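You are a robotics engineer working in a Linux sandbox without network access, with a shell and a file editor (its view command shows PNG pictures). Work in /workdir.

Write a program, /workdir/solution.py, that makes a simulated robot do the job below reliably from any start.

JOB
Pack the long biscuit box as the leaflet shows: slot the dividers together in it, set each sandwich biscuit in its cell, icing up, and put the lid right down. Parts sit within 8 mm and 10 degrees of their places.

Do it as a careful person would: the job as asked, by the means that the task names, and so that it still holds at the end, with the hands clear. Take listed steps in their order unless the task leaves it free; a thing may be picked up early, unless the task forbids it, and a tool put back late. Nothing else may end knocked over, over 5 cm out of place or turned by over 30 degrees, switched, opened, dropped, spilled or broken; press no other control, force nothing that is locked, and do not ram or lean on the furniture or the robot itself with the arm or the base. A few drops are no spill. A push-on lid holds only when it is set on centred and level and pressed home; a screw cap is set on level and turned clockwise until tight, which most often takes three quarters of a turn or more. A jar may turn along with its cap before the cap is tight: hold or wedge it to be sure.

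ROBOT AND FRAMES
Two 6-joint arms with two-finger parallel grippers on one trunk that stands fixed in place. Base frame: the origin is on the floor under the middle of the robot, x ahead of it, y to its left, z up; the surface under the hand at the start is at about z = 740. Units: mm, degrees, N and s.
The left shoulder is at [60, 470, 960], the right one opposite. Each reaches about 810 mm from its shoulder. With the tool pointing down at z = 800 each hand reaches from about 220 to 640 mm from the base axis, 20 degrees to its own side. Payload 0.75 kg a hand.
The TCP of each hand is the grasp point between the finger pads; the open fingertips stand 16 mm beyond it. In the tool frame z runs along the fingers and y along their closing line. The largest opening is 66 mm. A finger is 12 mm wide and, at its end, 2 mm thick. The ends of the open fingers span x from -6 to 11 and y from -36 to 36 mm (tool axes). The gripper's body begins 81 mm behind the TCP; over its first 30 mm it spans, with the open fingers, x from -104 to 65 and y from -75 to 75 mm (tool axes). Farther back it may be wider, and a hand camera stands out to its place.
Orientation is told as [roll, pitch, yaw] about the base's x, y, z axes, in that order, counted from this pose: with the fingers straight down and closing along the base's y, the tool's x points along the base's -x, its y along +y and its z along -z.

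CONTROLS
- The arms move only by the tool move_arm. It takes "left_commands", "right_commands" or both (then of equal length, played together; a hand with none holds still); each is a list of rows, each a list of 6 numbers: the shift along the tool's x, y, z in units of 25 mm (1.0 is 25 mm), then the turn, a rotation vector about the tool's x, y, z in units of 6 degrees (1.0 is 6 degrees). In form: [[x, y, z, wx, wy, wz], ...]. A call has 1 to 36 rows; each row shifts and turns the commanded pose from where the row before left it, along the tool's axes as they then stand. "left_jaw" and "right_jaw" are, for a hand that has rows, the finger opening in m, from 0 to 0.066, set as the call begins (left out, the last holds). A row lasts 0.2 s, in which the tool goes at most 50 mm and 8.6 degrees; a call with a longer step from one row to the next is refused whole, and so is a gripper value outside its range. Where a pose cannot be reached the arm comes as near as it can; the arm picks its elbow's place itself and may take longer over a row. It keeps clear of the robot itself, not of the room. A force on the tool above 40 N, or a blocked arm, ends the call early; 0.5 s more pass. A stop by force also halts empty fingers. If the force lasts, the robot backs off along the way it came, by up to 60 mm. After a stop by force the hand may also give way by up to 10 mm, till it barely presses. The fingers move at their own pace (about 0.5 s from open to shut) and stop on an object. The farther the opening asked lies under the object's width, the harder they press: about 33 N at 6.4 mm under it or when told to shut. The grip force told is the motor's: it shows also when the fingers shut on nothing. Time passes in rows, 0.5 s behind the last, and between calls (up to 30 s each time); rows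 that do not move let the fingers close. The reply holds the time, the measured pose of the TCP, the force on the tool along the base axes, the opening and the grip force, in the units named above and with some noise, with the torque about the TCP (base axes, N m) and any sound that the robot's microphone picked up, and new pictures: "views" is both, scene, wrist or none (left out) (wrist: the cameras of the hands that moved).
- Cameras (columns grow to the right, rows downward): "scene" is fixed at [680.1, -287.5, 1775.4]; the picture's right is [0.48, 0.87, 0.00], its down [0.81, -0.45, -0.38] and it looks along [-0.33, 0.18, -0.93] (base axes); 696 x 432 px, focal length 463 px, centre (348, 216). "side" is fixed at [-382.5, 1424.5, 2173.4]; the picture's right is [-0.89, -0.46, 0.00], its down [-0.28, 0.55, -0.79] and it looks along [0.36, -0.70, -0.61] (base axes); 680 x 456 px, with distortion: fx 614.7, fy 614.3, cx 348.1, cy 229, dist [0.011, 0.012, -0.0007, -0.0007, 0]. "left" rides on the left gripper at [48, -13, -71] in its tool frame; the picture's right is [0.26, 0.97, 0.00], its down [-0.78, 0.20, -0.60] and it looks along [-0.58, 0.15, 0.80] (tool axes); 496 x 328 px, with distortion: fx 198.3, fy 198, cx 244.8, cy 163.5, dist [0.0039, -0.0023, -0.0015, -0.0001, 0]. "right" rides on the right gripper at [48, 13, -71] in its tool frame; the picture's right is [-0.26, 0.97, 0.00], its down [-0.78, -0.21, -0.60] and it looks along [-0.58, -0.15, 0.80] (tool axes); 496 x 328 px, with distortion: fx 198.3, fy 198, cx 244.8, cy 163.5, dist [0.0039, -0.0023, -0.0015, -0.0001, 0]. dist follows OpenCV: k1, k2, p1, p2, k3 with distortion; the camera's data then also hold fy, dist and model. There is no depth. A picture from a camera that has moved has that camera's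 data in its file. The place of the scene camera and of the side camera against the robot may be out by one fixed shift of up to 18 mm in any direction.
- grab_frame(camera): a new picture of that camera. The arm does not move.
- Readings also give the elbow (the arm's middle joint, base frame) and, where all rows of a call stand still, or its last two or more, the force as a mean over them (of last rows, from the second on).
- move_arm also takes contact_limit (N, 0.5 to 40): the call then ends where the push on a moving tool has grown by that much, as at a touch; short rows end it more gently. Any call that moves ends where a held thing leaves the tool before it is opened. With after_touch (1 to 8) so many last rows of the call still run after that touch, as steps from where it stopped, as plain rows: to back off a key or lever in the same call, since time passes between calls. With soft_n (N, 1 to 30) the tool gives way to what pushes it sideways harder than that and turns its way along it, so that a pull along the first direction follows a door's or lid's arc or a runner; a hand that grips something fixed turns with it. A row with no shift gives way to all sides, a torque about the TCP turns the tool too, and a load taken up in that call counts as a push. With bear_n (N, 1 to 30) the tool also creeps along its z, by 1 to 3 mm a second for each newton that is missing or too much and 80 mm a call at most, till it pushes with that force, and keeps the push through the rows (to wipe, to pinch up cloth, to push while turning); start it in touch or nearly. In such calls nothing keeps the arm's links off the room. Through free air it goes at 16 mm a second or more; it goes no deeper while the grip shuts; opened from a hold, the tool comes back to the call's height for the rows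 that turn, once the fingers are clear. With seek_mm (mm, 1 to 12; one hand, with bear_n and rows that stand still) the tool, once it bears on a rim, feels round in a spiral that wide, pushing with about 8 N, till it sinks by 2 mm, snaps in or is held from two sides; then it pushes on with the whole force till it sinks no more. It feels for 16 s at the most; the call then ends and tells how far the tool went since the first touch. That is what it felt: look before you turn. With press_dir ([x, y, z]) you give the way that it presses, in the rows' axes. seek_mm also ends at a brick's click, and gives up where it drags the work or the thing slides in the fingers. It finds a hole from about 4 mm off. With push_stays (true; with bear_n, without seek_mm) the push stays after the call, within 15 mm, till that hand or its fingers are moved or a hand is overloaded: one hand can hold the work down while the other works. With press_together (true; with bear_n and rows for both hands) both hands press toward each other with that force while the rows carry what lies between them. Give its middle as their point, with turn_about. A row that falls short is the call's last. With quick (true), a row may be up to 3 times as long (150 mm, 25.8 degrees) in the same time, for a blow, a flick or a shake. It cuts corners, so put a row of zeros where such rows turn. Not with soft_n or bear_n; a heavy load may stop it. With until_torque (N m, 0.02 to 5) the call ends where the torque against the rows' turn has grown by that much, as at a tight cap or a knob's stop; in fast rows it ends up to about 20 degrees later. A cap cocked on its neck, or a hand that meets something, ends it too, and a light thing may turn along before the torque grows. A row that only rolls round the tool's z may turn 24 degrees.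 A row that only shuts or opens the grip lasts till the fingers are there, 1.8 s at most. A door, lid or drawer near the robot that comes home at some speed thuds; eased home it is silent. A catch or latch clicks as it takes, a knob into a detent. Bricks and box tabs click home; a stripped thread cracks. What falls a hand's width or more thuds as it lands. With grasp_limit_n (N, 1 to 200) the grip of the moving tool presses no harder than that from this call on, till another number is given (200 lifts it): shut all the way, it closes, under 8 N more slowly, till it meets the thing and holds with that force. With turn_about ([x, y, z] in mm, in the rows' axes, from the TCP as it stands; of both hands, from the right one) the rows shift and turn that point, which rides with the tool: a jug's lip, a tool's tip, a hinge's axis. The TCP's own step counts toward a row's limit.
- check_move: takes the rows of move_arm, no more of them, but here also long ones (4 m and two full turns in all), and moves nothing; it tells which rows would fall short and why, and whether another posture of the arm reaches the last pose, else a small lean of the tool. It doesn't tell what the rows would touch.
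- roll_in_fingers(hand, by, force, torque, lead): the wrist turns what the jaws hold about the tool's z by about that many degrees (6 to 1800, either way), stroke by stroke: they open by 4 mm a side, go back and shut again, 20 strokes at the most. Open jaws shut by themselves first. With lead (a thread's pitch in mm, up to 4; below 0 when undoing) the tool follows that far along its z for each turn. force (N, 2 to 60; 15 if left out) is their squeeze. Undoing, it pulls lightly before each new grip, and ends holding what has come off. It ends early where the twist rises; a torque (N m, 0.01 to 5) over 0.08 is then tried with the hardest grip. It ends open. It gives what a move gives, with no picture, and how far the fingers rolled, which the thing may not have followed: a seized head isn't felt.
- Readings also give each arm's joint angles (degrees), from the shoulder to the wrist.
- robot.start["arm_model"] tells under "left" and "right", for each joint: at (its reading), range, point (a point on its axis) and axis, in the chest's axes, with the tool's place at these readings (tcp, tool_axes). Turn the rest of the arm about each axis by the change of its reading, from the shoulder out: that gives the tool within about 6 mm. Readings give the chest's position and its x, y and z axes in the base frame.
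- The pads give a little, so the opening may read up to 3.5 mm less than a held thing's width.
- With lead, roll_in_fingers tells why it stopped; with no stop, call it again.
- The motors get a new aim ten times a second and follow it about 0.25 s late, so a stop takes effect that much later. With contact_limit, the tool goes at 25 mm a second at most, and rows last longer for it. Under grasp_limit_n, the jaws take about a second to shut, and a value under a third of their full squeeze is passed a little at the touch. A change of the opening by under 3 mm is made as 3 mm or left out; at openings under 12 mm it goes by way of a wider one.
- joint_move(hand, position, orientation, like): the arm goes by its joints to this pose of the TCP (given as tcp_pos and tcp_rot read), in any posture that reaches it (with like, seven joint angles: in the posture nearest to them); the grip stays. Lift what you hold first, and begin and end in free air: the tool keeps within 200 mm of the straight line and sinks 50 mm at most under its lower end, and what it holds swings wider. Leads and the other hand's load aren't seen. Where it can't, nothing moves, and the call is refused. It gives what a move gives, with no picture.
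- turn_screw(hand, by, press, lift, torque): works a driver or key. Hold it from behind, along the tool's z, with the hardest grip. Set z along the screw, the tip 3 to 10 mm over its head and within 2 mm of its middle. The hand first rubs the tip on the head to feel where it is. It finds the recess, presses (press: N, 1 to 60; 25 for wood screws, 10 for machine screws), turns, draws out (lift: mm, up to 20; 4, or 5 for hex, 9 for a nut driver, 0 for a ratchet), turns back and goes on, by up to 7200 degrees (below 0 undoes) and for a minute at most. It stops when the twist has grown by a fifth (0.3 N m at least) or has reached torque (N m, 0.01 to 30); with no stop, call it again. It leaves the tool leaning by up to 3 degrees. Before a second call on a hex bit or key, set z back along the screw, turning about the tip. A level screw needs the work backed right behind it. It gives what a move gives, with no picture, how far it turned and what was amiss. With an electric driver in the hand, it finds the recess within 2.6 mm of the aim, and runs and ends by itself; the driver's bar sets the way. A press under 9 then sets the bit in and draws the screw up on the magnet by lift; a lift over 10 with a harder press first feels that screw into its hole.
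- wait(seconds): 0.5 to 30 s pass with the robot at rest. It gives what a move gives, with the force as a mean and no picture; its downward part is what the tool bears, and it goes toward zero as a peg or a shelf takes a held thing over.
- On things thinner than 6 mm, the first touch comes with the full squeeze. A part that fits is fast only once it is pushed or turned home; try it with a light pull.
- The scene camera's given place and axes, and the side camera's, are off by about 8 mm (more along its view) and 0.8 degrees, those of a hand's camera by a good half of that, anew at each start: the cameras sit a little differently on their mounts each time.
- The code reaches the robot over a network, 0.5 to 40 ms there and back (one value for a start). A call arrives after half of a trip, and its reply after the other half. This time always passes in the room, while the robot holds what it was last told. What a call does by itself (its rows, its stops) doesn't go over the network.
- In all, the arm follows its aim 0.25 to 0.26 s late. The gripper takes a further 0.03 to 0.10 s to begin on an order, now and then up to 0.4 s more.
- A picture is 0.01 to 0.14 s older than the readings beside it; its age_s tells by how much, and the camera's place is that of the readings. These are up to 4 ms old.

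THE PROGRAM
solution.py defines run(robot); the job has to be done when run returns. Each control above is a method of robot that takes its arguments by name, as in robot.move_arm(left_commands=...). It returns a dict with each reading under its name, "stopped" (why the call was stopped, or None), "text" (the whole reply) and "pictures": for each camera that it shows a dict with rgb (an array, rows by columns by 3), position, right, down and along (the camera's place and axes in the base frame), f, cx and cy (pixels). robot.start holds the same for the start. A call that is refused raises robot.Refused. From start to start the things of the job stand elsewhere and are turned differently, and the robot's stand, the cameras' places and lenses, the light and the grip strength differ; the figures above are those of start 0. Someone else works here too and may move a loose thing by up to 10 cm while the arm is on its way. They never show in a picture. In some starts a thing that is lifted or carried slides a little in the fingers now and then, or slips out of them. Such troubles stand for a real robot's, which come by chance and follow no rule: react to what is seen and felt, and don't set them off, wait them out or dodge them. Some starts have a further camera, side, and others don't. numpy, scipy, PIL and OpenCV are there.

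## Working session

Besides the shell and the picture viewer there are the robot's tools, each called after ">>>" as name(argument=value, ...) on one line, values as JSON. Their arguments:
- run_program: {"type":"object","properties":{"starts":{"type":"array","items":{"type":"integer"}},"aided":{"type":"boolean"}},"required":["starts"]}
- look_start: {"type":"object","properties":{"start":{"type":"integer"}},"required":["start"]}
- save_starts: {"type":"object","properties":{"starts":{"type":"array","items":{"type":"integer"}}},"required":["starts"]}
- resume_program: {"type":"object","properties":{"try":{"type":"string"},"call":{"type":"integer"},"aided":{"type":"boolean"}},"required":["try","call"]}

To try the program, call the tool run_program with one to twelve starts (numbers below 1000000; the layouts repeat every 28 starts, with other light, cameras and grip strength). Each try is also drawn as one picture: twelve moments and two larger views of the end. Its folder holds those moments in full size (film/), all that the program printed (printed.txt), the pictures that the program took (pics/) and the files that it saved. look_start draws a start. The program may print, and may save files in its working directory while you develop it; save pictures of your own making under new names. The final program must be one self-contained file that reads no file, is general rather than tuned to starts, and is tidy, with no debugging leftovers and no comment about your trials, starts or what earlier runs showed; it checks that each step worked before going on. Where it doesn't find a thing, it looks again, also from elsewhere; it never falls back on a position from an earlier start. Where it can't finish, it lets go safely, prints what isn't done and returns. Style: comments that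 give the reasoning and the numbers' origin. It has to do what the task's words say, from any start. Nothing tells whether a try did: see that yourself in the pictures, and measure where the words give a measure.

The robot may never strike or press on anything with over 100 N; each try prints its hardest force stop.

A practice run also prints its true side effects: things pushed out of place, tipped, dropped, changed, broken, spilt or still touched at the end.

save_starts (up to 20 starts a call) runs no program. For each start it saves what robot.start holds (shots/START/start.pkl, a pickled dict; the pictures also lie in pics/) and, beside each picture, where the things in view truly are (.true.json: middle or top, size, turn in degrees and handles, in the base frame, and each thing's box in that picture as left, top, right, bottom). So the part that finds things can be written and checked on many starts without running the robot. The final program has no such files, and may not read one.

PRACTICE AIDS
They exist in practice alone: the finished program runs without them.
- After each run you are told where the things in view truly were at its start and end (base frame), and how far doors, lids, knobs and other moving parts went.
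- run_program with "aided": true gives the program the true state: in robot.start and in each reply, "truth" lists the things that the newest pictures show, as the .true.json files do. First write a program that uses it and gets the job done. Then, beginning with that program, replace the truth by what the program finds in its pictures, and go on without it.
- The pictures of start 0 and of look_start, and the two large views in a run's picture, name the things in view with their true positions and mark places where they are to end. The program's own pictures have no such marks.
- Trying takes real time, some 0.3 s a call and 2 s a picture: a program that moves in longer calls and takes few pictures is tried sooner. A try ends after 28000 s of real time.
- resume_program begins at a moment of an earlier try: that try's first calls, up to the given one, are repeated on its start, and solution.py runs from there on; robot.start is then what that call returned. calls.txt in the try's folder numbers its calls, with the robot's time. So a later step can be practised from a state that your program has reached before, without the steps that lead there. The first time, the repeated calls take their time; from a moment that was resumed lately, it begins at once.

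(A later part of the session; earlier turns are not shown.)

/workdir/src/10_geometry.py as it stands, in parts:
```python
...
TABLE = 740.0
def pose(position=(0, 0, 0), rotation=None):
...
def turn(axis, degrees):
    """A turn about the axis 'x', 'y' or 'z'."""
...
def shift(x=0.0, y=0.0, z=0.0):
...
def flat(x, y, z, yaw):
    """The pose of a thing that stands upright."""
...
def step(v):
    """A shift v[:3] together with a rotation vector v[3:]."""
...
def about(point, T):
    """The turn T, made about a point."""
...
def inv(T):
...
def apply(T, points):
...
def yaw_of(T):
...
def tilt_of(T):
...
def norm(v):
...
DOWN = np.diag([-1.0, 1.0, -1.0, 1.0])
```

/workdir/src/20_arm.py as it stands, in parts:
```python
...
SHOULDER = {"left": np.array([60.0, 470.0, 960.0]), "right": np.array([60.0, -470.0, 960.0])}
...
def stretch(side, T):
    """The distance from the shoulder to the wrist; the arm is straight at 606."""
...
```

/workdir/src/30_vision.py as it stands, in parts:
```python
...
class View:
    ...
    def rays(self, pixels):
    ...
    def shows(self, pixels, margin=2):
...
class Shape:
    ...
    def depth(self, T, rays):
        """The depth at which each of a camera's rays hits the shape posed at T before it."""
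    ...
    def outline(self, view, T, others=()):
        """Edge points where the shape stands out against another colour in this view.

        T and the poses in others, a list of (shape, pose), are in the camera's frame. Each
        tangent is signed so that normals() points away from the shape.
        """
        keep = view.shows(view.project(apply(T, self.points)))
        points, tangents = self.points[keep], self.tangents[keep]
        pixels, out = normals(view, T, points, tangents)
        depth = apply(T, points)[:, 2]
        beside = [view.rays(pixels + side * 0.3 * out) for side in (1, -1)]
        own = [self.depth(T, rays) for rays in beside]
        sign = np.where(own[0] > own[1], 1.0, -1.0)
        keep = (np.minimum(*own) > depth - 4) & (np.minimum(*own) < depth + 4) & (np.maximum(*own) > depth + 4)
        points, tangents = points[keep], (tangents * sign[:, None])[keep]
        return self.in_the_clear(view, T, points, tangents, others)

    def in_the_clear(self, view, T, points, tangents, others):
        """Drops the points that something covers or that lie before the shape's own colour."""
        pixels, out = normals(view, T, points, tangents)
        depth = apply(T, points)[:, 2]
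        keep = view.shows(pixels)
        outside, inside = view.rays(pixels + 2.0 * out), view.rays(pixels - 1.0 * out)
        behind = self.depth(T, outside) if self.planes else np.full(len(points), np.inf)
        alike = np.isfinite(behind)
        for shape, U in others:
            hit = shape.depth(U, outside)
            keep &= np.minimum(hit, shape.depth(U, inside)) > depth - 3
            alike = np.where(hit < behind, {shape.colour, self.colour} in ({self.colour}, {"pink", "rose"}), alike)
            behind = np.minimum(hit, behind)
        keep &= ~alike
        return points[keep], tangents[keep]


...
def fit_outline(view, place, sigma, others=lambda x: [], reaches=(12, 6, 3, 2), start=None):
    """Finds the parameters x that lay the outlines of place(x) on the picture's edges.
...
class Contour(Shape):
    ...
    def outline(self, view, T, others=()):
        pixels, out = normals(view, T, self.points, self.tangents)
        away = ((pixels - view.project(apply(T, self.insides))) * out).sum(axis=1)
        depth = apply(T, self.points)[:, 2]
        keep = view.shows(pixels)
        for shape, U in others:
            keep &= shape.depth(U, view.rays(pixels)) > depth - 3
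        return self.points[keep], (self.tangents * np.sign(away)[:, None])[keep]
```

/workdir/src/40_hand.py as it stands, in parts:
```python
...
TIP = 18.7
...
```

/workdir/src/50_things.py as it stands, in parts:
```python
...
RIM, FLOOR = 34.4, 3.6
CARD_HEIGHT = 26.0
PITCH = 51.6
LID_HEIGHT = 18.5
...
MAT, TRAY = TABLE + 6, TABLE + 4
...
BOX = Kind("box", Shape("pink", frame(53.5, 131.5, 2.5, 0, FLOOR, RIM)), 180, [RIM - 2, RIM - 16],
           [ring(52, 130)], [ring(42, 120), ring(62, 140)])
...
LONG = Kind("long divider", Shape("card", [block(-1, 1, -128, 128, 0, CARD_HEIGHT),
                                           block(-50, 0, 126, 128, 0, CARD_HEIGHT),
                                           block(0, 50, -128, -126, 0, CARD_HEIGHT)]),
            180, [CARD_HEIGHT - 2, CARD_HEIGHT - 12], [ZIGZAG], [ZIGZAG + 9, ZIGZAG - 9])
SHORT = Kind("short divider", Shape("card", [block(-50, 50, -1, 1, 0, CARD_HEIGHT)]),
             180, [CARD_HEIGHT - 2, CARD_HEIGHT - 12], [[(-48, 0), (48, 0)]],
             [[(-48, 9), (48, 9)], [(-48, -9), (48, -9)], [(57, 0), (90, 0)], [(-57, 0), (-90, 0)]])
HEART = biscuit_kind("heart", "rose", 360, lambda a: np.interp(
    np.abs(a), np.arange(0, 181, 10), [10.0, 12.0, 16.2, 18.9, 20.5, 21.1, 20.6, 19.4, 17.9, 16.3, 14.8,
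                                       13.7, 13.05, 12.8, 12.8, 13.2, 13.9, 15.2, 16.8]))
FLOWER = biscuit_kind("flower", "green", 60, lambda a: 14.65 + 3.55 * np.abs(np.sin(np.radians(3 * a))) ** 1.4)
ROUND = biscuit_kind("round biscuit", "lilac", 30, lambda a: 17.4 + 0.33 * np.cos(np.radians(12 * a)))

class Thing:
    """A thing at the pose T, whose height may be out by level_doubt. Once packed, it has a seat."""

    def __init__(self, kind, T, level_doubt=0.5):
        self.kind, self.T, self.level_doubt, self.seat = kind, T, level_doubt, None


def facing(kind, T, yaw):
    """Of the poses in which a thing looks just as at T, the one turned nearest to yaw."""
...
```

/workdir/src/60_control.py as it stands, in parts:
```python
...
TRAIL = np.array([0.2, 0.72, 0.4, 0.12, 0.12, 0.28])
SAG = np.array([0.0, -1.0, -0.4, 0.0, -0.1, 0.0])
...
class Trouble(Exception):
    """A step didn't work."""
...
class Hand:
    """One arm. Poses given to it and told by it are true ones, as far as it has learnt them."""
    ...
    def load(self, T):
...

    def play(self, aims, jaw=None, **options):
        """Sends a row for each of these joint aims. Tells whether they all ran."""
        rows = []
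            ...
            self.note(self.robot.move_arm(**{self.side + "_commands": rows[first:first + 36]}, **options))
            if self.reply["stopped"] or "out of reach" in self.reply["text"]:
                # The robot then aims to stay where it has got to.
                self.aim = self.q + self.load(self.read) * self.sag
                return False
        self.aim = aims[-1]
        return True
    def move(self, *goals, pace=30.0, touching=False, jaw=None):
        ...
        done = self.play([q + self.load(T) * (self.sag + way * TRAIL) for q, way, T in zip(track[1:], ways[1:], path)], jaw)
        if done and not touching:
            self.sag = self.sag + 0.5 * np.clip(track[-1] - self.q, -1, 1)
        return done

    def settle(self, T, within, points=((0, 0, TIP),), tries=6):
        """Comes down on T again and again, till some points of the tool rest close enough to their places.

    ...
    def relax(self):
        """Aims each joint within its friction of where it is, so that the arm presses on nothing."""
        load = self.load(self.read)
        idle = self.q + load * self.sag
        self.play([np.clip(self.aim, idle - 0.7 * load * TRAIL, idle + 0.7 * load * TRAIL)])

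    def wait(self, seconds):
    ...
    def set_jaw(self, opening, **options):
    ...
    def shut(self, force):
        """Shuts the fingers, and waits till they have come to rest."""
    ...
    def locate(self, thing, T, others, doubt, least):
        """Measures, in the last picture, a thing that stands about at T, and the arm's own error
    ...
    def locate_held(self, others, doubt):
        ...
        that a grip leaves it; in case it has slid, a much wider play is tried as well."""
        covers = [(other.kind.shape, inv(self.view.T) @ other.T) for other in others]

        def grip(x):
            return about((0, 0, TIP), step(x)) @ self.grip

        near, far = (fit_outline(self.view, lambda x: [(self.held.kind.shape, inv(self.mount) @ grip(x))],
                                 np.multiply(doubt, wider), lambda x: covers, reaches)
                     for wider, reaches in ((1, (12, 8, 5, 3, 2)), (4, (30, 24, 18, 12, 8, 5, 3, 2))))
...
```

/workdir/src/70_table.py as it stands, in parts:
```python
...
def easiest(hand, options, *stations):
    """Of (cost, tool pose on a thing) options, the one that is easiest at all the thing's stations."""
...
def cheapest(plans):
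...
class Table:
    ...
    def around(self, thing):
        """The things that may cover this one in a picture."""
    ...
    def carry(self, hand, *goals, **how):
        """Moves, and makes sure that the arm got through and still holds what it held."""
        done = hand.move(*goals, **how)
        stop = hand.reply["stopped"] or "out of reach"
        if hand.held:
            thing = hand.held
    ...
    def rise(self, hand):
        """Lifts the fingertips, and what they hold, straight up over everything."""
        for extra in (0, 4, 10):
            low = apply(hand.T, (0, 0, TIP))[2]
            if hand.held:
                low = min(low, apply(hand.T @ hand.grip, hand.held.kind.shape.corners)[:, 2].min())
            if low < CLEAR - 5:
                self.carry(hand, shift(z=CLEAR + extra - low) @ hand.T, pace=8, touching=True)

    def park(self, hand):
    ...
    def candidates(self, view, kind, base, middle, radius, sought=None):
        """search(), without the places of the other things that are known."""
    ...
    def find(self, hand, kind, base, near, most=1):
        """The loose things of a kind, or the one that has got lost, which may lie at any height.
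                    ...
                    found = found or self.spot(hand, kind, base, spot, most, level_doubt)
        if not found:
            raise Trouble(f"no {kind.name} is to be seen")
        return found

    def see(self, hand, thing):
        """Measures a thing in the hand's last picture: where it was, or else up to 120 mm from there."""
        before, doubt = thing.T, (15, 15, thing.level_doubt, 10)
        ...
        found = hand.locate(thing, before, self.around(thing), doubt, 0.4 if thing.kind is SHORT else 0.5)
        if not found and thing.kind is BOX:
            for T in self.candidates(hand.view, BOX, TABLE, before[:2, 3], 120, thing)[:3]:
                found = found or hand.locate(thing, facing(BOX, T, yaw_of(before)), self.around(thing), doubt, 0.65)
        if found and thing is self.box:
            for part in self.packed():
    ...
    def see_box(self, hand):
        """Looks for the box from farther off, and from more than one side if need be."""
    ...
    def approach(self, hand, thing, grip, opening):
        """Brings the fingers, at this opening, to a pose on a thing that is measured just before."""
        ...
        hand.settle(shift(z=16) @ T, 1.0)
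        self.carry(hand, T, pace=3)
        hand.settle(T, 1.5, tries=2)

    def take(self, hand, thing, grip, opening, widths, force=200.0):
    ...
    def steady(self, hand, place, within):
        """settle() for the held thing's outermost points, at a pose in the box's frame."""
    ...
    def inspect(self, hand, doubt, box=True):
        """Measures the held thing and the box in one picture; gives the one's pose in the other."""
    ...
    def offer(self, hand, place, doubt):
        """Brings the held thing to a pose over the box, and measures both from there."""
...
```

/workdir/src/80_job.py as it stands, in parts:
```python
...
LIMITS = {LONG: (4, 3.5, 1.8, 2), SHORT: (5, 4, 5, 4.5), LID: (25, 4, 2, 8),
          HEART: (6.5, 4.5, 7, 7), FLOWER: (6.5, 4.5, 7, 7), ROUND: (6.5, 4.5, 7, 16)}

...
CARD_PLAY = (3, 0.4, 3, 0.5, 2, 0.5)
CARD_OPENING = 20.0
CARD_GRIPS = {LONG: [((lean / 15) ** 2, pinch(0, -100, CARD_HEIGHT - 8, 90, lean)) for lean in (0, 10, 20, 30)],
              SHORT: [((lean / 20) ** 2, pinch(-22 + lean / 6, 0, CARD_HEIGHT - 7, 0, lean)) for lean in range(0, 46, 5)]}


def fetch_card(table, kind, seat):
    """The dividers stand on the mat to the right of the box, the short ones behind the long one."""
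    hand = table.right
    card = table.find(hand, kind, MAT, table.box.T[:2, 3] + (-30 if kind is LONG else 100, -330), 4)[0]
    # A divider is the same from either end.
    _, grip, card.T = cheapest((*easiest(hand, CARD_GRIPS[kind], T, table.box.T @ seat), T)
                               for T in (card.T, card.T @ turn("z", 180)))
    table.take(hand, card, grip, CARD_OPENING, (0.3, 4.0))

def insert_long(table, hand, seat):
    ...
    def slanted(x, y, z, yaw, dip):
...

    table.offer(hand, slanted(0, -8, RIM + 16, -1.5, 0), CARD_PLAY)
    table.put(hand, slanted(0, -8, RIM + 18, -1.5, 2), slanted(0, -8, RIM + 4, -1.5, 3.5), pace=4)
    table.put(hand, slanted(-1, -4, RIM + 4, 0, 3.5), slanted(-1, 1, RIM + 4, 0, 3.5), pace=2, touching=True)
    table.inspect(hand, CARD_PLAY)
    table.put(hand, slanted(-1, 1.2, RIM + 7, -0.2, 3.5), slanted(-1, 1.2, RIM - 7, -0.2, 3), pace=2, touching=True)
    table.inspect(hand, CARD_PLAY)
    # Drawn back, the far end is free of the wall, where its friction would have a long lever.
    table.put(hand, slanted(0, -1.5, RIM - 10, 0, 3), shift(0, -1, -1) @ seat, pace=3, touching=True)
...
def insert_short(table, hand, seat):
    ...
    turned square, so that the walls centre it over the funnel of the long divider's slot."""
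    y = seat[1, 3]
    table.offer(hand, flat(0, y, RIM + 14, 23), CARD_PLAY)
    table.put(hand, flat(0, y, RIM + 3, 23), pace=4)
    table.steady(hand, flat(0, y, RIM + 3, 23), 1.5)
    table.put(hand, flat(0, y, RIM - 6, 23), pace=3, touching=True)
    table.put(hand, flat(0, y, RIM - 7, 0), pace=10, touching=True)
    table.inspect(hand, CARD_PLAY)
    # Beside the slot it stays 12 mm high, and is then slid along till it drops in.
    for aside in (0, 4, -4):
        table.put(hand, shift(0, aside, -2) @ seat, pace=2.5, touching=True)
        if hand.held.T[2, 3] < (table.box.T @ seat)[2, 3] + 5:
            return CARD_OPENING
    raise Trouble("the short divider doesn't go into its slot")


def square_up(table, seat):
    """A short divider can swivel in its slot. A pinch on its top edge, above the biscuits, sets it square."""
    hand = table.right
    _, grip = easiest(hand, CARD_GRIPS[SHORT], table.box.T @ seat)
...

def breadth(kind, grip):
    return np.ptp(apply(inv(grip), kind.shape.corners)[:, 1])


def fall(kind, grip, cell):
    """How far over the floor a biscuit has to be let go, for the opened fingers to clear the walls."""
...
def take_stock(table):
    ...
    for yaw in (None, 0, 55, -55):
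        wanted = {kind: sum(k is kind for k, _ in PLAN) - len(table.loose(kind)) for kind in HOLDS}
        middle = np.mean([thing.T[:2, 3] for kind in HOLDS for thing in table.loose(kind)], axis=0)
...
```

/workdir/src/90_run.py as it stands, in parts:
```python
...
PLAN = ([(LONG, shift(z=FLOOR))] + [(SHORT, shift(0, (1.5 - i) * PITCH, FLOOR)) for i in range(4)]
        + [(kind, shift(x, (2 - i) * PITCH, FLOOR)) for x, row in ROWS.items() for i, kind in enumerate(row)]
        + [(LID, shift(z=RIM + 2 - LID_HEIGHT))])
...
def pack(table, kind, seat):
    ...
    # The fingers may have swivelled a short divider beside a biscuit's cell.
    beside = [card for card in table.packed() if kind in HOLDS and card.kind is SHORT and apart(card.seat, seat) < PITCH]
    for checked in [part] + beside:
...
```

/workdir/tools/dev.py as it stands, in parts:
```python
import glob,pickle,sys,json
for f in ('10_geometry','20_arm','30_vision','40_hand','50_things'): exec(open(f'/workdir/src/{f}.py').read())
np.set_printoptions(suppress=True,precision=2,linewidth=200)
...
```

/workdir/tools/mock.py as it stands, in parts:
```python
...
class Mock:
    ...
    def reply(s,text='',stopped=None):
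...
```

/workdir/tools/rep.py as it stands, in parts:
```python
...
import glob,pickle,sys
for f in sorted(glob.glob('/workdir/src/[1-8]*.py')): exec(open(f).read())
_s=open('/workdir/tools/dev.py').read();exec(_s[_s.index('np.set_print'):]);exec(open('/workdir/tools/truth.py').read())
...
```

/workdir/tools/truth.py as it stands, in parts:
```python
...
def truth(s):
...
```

```bash
cd /workdir && cat > tools/ed.py <<'E'
def sub(f,a,b):
    f='/workdir/src/'+f+'.py' if '/' not in f else f
    s=open(f).read();assert s.count(a)==1,(f,s.count(a),a);open(f,'w').write(s.replace(a,b))
E
python3 - <<'E'
exec(open('/workdir/tools/ed.py').read())
sub('50_things','PITCH = 51.6','PITCH = 52.0')
# contours: drop points before their own colour too
sub('30_vision','''        points, tangents = points[keep], (tangents * sign[:, None])[keep]
        return self.in_the_clear(view, T, points, tangents, others)
''','''        points, tangents = points[keep], (tangents * sign[:, None])[keep]
        return self.in_the_clear(view, T, points, tangents, [(self, T), *others])
''')
sub('30_vision','''        behind = self.depth(T, outside) if self.planes else np.full(len(points), np.inf)
        alike = np.isfinite(behind)
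        for shape, U in others:
            hit = shape.depth(U, outside)
            keep &= np.minimum(hit, shape.depth(U, inside)) > depth - 3
''','''        behind, alike = np.full(len(points), np.inf), np.zeros(len(points), bool)
        for shape, U in others:
            hit = shape.depth(U, outside)
            if U is not T:
                keep &= np.minimum(hit, shape.depth(U, inside)) > depth - 3
''')
sub('30_vision','''        depth = apply(T, self.points)[:, 2]
        keep = view.shows(pixels)
        for shape, U in others:
            keep &= shape.depth(U, view.rays(pixels)) > depth - 3
        return self.points[keep], (self.tangents * np.sign(away)[:, None])[keep]''','''        return self.in_the_clear(view, T, self.points, self.tangents * np.sign(away)[:, None], others)''')
# control
sub('60_control','''            if self.reply["stopped"] or "out of reach" in self.reply["text"]:
                # The robot then aims to stay where it has got to.
                self.aim = self.q + self.load(self.read) * self.sag
                return False
''','''            if self.reply["stopped"]:
                # The robot then aims to stay where it has got to.
                self.aim = self.idle()
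                return False
''')
sub('60_control','''    def play(self, aims''','''    def idle(self):
        """The aim at which the arm rests where it is."""
        return self.q + self.load(self.read) * self.sag

    def play(self, aims''')
sub('60_control','''        if done and not touching:
            self.sag = self.sag + 0.5 * np.clip(track[-1] - self.q, -1, 1)
        return done
''','''        if done and not touching:
            # Each move ends with a millimetre or so of chance error, so only part of a miss is learnt.
            self.sag = np.clip(self.sag + 0.3 * (track[-1] - self.q), SAG - 1, SAG + 1)
            done = norm(self.T[:3, 3] - A[:3, 3]) < 15
        return done
''')
sub('60_control','''        load = self.load(self.read)
        idle = self.q + load * self.sag
        self.play([np.clip(self.aim, idle - 0.7 * load * TRAIL, idle + 0.7 * load * TRAIL)])
''','''        play = 0.7 * self.load(self.read) * TRAIL
        self.play([np.clip(self.aim, self.idle() - play, self.idle() + play)])
''')
sub('60_control','''        def grip(x):
            return about((0, 0, TIP), step(x)) @ self.grip

        near, far = (fit_outline(self.view, lambda x: [(self.held.kind.shape, inv(self.mount) @ grip(x))],
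''','''        kind = self.held.kind
        # A biscuit is soft: it shows as narrow as the opening, and a little longer for that.
        narrow = min(self.opening / breadth(kind, inv(self.grip)), 1) if kind in BISCUITS else 1
        squash = about(self.grip[:3, 3] * (1, 0, 1), np.diag([narrow ** -0.3, narrow, 1, 1]))

        def grip(x):
            return about((0, 0, TIP), step(x)) @ self.grip

        near, far = (fit_outline(self.view, lambda x: [(kind.shape, inv(self.mount) @ squash @ grip(x))],
''')
sub('60_control','''        covers = [(other.kind.shape, inv(self.view.T) @ other.T) for other in others]

        kind''','''        covers = [(other.kind.shape, inv(self.view.T) @ other.T) for other in others]
        kind''')
sub('50_things','''

class Thing:''','''BISCUITS = HEART, FLOWER, ROUND


def breadth(kind, tool):
    """The width of a thing along the closing line of a tool pose on it."""
    return np.ptp(apply(inv(tool), kind.shape.corners)[:, 1])


class Thing:''')
sub('80_job','''def breadth(kind, grip):
    return np.ptp(apply(inv(grip), kind.shape.corners)[:, 1])


''','')
# table
sub('70_table','''        for extra in (0, 4, 10):
            low = apply(hand.T, (0, 0, TIP))[2]
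            if hand.held:
                low = min(low, apply(hand.T @ hand.grip, hand.held.kind.shape.corners)[:, 2].min())
            if low < CLEAR - 5:
                self.carry(hand, shift(z=CLEAR + extra - low) @ hand.T, pace=8, touching=True)
''','''        for attempt in range(3):
            low = apply(hand.T, (0, 0, TIP))[2]
            if hand.held:
                low = min(low, apply(hand.T @ hand.grip, hand.held.kind.shape.corners)[:, 2].min())
            if low < CLEAR - 5:
                if attempt:
                    # So far behind its aim, the arm isn't aimed where it is thought to be.
                    hand.aim = hand.idle()
                self.carry(hand, shift(z=CLEAR - low) @ hand.T, pace=8, touching=True)
''')
sub('70_table','''        stop = hand.reply["stopped"] or "out of reach"
''','''        stop = hand.reply["stopped"] or "it is held back"
''')
sub('70_table','''        """Measures a thing in the hand's last picture: where it was, or else up to 120 mm from there."""''','''        """Measures a thing in the hand's last picture: where it was, or else somewhere near."""''')
sub('70_table','''        if not found and thing.kind is BOX:
            for T in self.candidates(hand.view, BOX, TABLE, before[:2, 3], 120, thing)[:3]:
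                found = found or hand.locate(thing, facing(BOX, T, yaw_of(before)), self.around(thing), doubt, 0.65)
''','''        if not found:
            for T in self.candidates(hand.view, thing.kind, before[2, 3], before[:2, 3], thing.kind.radius, thing)[:3]:
                found = found or hand.locate(thing, facing(thing.kind, T, yaw_of(before)), self.around(thing), doubt, 0.65)
''')
sub('70_table','''        self.carry(hand, T, pace=3)
        hand.settle(T, 1.5, tries=2)
''','''        self.carry(hand, T, pace=3, touching=True)
        if hand.T[2, 3] > T[2, 3] + 5:
            raise Trouble(f"the fingers don't get down to the {thing.kind.name}")
        hand.settle(T, 1.5, tries=2)
''')
# job
sub('80_job','''    table.offer(hand, slanted(0, -8, RIM + 16, -1.5, 0), CARD_PLAY)
    table.put(hand, slanted(0, -8, RIM + 18, -1.5, 2), slanted(0, -8, RIM + 4, -1.5, 3.5), pace=4)
    table.put(hand, slanted(-1, -4, RIM + 4, 0, 3.5), slanted(-1, 1, RIM + 4, 0, 3.5), pace=2, touching=True)
    table.inspect(hand, CARD_PLAY)
    table.put(hand, slanted(-1, 1.2, RIM + 7, -0.2, 3.5), slanted(-1, 1.2, RIM - 7, -0.2, 3), pace=2, touching=True)
    table.inspect(hand, CARD_PLAY)
''','''    # The fingers hide the far end, so against the box a picture tells little about the slant.
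    play = np.multiply(CARD_PLAY, (1, 1, 1, 1, 0.1, 1))
    table.offer(hand, slanted(0, -8, RIM + 16, -1.5, 0), CARD_PLAY)
    table.put(hand, slanted(0, -8, RIM + 18, -1.5, 2), slanted(0, -8, RIM + 4, -1.5, 4.2), pace=4)
    table.put(hand, slanted(-1, -4, RIM + 4, 0, 4.2), slanted(-1, 1, RIM + 4, 0, 4.2), pace=2, touching=True)
    table.inspect(hand, play)
    table.put(hand, slanted(-1, 1.2, RIM + 7, -0.2, 4.2), slanted(-1, 1.2, RIM - 7, -0.2, 3), pace=2, touching=True)
    table.inspect(hand, play)
''')
sub('80_job','''    y = seat[1, 3]
    table.offer(hand, flat(0, y, RIM + 14, 23), CARD_PLAY)
    table.put(hand, flat(0, y, RIM + 3, 23), pace=4)
    table.steady(hand, flat(0, y, RIM + 3, 23), 1.5)
    table.put(hand, flat(0, y, RIM - 6, 23), pace=3, touching=True)
    table.put(hand, flat(0, y, RIM - 7, 0), pace=10, touching=True)
    table.inspect(hand, CARD_PLAY)
    # Beside the slot it stays 12 mm high, and is then slid along till it drops in.
    for aside in (0, 4, -4):
        table.put(hand, shift(0, aside, -2) @ seat, pace=2.5, touching=True)
        if hand.held.T[2, 3] < (table.box.T @ seat)[2, 3] + 5:
            return CARD_OPENING
    raise Trouble("the short divider doesn't go into its slot")
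''','''    y = seat[1, 3]
    table.offer(hand, flat(0, y, RIM + 14, ASKEW), CARD_PLAY)
    table.put(hand, flat(0, y, RIM + 3, ASKEW), pace=4)
    table.steady(hand, flat(0, y, RIM + 3, ASKEW), 1.5)
    table.put(hand, flat(0, y, RIM - 6, ASKEW), pace=3, touching=True)
    for _ in range(3):
        table.put(hand, flat(0, y, RIM - 8, 0), pace=10, touching=True)
        table.inspect(hand, CARD_PLAY)
        # The two slots meet 12 mm over the seat. The card sticks on the funnel, unless it is waggled.
        table.put(hand, shift(z=15) @ seat, pace=2.5, touching=True)
        table.steady(hand, shift(z=15) @ seat, 1.2)
        table.put(hand, *(shift(0, aside, z) @ seat for aside, z in ((0, 11), (-2, 9), (2, 7), (-2, 5), (0, 3))),
                  pace=1.5, touching=True)
        if (inv(table.box.T @ seat) @ hand.held.T)[2, 3] < 7:
            table.put(hand, shift(z=-2) @ seat, pace=2.5, touching=True)
            return CARD_OPENING
    raise Trouble("the short divider doesn't go into its slot")
''')
sub('80_job','''CARD_OPENING = 20.0
''','''CARD_OPENING = 20.0
ASKEW = 23.0
''')
sub('80_job','''def fetch_card(table, kind, seat):
    """The dividers stand on the mat to the right of the box, the short ones behind the long one."""
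    hand = table.right
    card = table.find(hand, kind, MAT, table.box.T[:2, 3] + (-30 if kind is LONG else 100, -330), 4)[0]
    # A divider is the same from either end.
    _, grip, card.T = cheapest((*easiest(hand, CARD_GRIPS[kind], T, table.box.T @ seat), T)
                               for T in (card.T, card.T @ turn("z", 180)))
''','''def stations(table, kind, seat):
    """The poses at which the arm has to hold a divider over the box."""
    return table.box.T @ seat, table.box.T @ shift(z=RIM + 14) @ seat @ turn("z", ASKEW * (kind is SHORT))


def draw_box(table):
    """Draws the box 25 mm toward the right shoulder, by the long divider in it."""
    hand = table.right
    _, grip = easiest(hand, CARD_GRIPS[LONG], table.box.T @ shift(z=FLOOR))
    table.approach(hand, table.box, shift(z=FLOOR) @ grip, CARD_OPENING)
    hand.shut(200.0)
    way = (SHOULDER[hand.side] - table.box.T[:3, 3]) * (1, 1, 0)
    table.carry(hand, pose(25 * way / norm(way)) @ hand.T, pace=3, touching=True)
    hand.relax()
    hand.set_jaw(CARD_OPENING)
    table.rise(hand)
    table.see_box(hand)


def fetch_card(table, kind, seat):
    """The dividers stand on the mat to the right of the box, the short ones behind the long one."""
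    hand = table.right
    for _ in range(5):
        if kind is SHORT and easiest(hand, CARD_GRIPS[kind], *stations(table, kind, seat))[0] > 6.5:
            draw_box(table)
    card = table.find(hand, kind, MAT, table.box.T[:2, 3] + (-30 if kind is LONG else 100, -330), 4)[0]
    # A divider is the same from either end.
    _, grip, card.T = cheapest((*easiest(hand, CARD_GRIPS[kind], T, *stations(table, kind, seat)), T)
                               for T in (card.T, card.T @ turn("z", 180)))
''')
sub('80_job','''          HEART: (6.5, 4.5, 7, 7), FLOWER: (6.5, 4.5, 7, 7), ROUND: (6.5, 4.5, 7, 16)}''','''          HEART: (7.5, 5, 8, 9), FLOWER: (7.5, 5, 8, 9), ROUND: (7.5, 5, 8, 16)}''')
E
sed -i 's/for kind in HOLDS/for kind in BISCUITS/; s/if kind in HOLDS/if kind in BISCUITS/' src/80_job.py src/90_run.py; grep -n "HOLDS" src/*.py
cat > tools/t26.py <<'E'
exec(open('/workdir/tools/rep.py').read())
exec(open('/workdir/src/90_run.py').read())
H=Hand.__new__(Hand);H.side='right'
class Tb: pass
for s in range(28):
    b=[t for t in truth(s) if t['name']=='long biscuit box'][0];tb=Tb();out=[]
    for dy in (0,12,-13):
        tb.box=Thing(BOX,flat(*b['centre'][:2],TABLE,b['yaw']+90)@shift(y=dy))
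        c,g=easiest(H,CARD_GRIPS[SHORT],*stations(tb,SHORT,PLAN[1][1]));out.append('%.1f lean %.0f str %.0f'%(c,tilt_of(g@DOWN),max(stretch('right',S@g) for S in stations(tb,SHORT,PLAN[1][1]))))
    print(s,np.round(b['centre'][:2]),out)
E
python3 tools/t26.py
```

```text
src/80_job.py:161:HOLDS = {HEART: [(x, y, yaw + half) for half in (0, 180) for x, y, yaw in ((6.6, 0, 0), (2, -3.8, 44), (2, 3.8, -44))],
src/80_job.py:179:    for (x, y, yaw), lean in itertools.product(HOLDS[kind], range(0, 36, 7)):
0 [ 369. -132.] ['0.1 lean 0 str 515', '0.1 lean 0 str 525', '0.1 lean 0 str 503']
1 [410. -16.] ['1.2 lean 20 str 553', '1.5 lean 20 str 561', '0.8 lean 15 str 556']
2 [365. -78.] ['0.5 lean 5 str 559', '1.1 lean 10 str 566', '0.2 lean 0 str 551']
3 [ 392. -104.] ['0.0 lean 0 str 542', '0.1 lean 0 str 551', '0.0 lean 0 str 531']
4 [445. -66.] ['2.8 lean 20 str 577', 'inf lean 0 str 621', '1.8 lean 20 str 565']
5 [ 469. -163.] ['0.1 lean 0 str 550', '0.1 lean 5 str 547', '0.0 lean 0 str 540']
6 [ 365. -124.] ['0.1 lean 0 str 522', '0.1 lean 0 str 533', '0.1 lean 0 str 510']
7 [ 379. -155.] ['0.0 lean 0 str 485', '0.0 lean 0 str 493', '0.0 lean 0 str 475']
8 [372. -60.] ['0.2 lean 5 str 553', '0.4 lean 10 str 554', '0.1 lean 5 str 543']
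9 [ 473. -119.] ['1.2 lean 15 str 564', '1.9 lean 20 str 566', '0.8 lean 10 str 562']
10 [ 375. -110.] ['0.1 lean 0 str 542', '0.2 lean 5 str 548', '0.1 lean 0 str 530']
11 [ 492. -148.] ['0.3 lean 10 str 544', '0.4 lean 10 str 553', '0.1 lean 5 str 549']
12 [ 381. -140.] ['0.0 lean 0 str 501', '0.0 lean 0 str 511', '0.0 lean 0 str 492']
13 [ 371. -177.] ['0.0 lean 0 str 460', '0.0 lean 0 str 468', '0.0 lean 0 str 452']
14 [374.   8.] ['4.3 lean 35 str 567', 'inf lean 0 str 633', '2.7 lean 25 str 568']
15 [ 359. -172.] ['0.0 lean 0 str 460', '0.0 lean 0 str 469', '0.0 lean 0 str 451']
16 [ 429. -136.] ['0.0 lean 0 str 545', '0.1 lean 5 str 544', '0.0 lean 0 str 534']
17 [430.   6.] ['inf lean 0 str 658', 'inf lean 0 str 669', 'inf lean 0 str 647']
18 [438. -24.] ['inf lean 0 str 636', 'inf lean 0 str 646', '4.4 lean 35 str 568']
19 [ 332. -125.] ['0.0 lean 0 str 493', '0.0 lean 0 str 503', '0.0 lean 0 str 481']
20 [ 391. -104.] ['0.0 lean 0 str 533', '0.0 lean 0 str 542', '0.0 lean 0 str 524']
21 [440. -85.] ['0.8 lean 15 str 554', '1.2 lean 15 str 564', '0.4 lean 10 str 553']
22 [360. -50.] ['0.6 lean 10 str 558', '1.2 lean 15 str 562', '0.3 lean 5 str 554']
23 [ 426. -170.] ['0.0 lean 0 str 524', '0.0 lean 0 str 534', '0.0 lean 0 str 513']
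24 [428. -60.] ['0.7 lean 15 str 550', '0.9 lean 15 str 559', '0.4 lean 10 str 552']
25 [ 357. -115.] ['0.0 lean 0 str 518', '0.1 lean 0 str 529', '0.0 lean 0 str 507']
26 [ 411. -118.] ['0.3 lean 5 str 555', '0.8 lean 10 str 561', '0.1 lean 0 str 549']
27 [ 361. -107.] ['0.0 lean 0 str 526', '0.0 lean 0 str 536', '0.0 lean 0 str 515']
```

```bash
cd /workdir && ls && wc -l src/*.py && cat src/10_geometry.py src/20_arm.py
```

```text
__pycache__
pics
runs
shots
solution.py
src
src_old1
start0
tools
v
   88 src/10_geometry.py
   35 src/20_arm.py
  266 src/30_vision.py
   51 src/40_hand.py
  125 src/50_things.py
  242 src/60_control.py
  306 src/70_table.py
  309 src/80_job.py
   66 src/90_run.py
 1488 total
import copy
import itertools

import cv2
import numpy as np
from scipy.linalg import block_diag
from scipy.spatial import ConvexHull
from scipy.spatial.transform import Rotation

# ---------------------------------------------------------------------------------------------
# Poses are 4 x 4 matrices, lengths are in mm and angles in degrees.
# ---------------------------------------------------------------------------------------------

TABLE = 740.0


def pose(position=(0, 0, 0), rotation=None):
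    T = np.eye(4)
    T[:3, 3] = position
    if rotation is not None:
        T[:3, :3] = rotation
    return T


def turn(axis, degrees):
    """A turn about the axis 'x', 'y' or 'z'."""
    c, s = np.cos(np.radians(degrees)), np.sin(np.radians(degrees))
    i, j = {"x": (1, 2), "y": (2, 0), "z": (0, 1)}[axis]
    T = np.eye(4)
    T[i, i], T[i, j], T[j, i], T[j, j] = c, -s, s, c
    return T


def shift(x=0.0, y=0.0, z=0.0):
    return pose((x, y, z))


def flat(x, y, z, yaw):
    """The pose of a thing that stands upright."""
    return shift(x, y, z) @ turn("z", yaw)


def step(v):
    """A shift v[:3] together with a rotation vector v[3:]."""
    return pose(v[:3], cv2.Rodrigues(np.radians(np.array(v[3:], float)))[0])


def about(point, T):
    """The turn T, made about a point."""
    return pose(point) @ T @ inv(pose(point))


def unstep(T):
    return np.r_[T[:3, 3], Rotation.from_matrix(T[:3, :3]).as_rotvec(degrees=True)]


def inv(T):
    return pose(-T[:3, :3].T @ T[:3, 3], T[:3, :3].T)


def apply(T, points):
    return np.asarray(points, float) @ T[:3, :3].T + T[:3, 3]


def yaw_of(T):
    return np.degrees(np.arctan2(T[1, 0] - T[0, 1], T[0, 0] + T[1, 1]))


def tilt_of(T):
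    return np.degrees(np.arccos(np.clip(T[2, 2], -1, 1)))


def wrap(angle, period=360.0):
    return (angle + period / 2) % period - period / 2


def norm(v):
    return np.linalg.norm(v, axis=-1)


def apart(A, B):
    """The distance between two poses as seen from above."""
    return norm(A[:2, 3] - B[:2, 3])


# Fingers straight down and closing along y, the hand's camera on the robot's side.
DOWN = np.diag([-1.0, 1.0, -1.0, 1.0])

# ---------------------------------------------------------------------------------------------
# The arm, from robot.start["arm_model"]: waist, shoulder, elbow and a three-axis wrist.
# ---------------------------------------------------------------------------------------------

SHOULDER = {"left": np.array([60.0, 470.0, 960.0]), "right": np.array([60.0, -470.0, 960.0])}
UPPER_ARM = np.hypot(59.55, 300.0)
ELBOW_CRANK = np.degrees(np.arctan2(59.55, 300.0))
FOREARM = 300.0
WRIST_TO_TCP = 199.8


def forward(side, q):
    return (pose(SHOULDER[side]) @ turn("z", q[0]) @ turn("y", q[1]) @ shift(59.55, 0, 300.0)
            @ turn("y", q[2]) @ shift(z=FOREARM) @ turn("z", q[3]) @ turn("y", q[4])
            @ turn("z", q[5]) @ shift(z=WRIST_TO_TCP))


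def stretch(side, T):
    """The distance from the shoulder to the wrist; the arm is straight at 606."""
    return norm(T[:3, 3] - WRIST_TO_TCP * T[:3, 2] - SHOULDER[side])


def joints(side, T):
    """The joint angles for a tool pose, elbow up; beyond reach, those of the straight arm."""
    wrist = T[:3, 3] - WRIST_TO_TCP * T[:3, 2] - SHOULDER[side]
    d = np.clip(norm(wrist), 100.0, UPPER_ARM + FOREARM - 0.01)
    waist = np.degrees(np.arctan2(wrist[1], wrist[0]))
    lean = np.degrees(np.arctan2(norm(wrist[:2]), wrist[2]))
    upper = lean - np.degrees(np.arccos((UPPER_ARM ** 2 + d * d - FOREARM ** 2) / (2 * UPPER_ARM * d)))
    fore = lean + np.degrees(np.arccos((FOREARM ** 2 + d * d - UPPER_ARM ** 2) / (2 * FOREARM * d)))
    M = (turn("z", waist) @ turn("y", fore)).T @ T
    hand = np.degrees([np.arctan2(M[1, 2], M[0, 2]), np.arccos(np.clip(M[2, 2], -1, 1)),
                       np.arctan2(M[2, 1], -M[2, 0])])
    return np.r_[waist, upper - ELBOW_CRANK, fore - upper + ELBOW_CRANK, hand]
```

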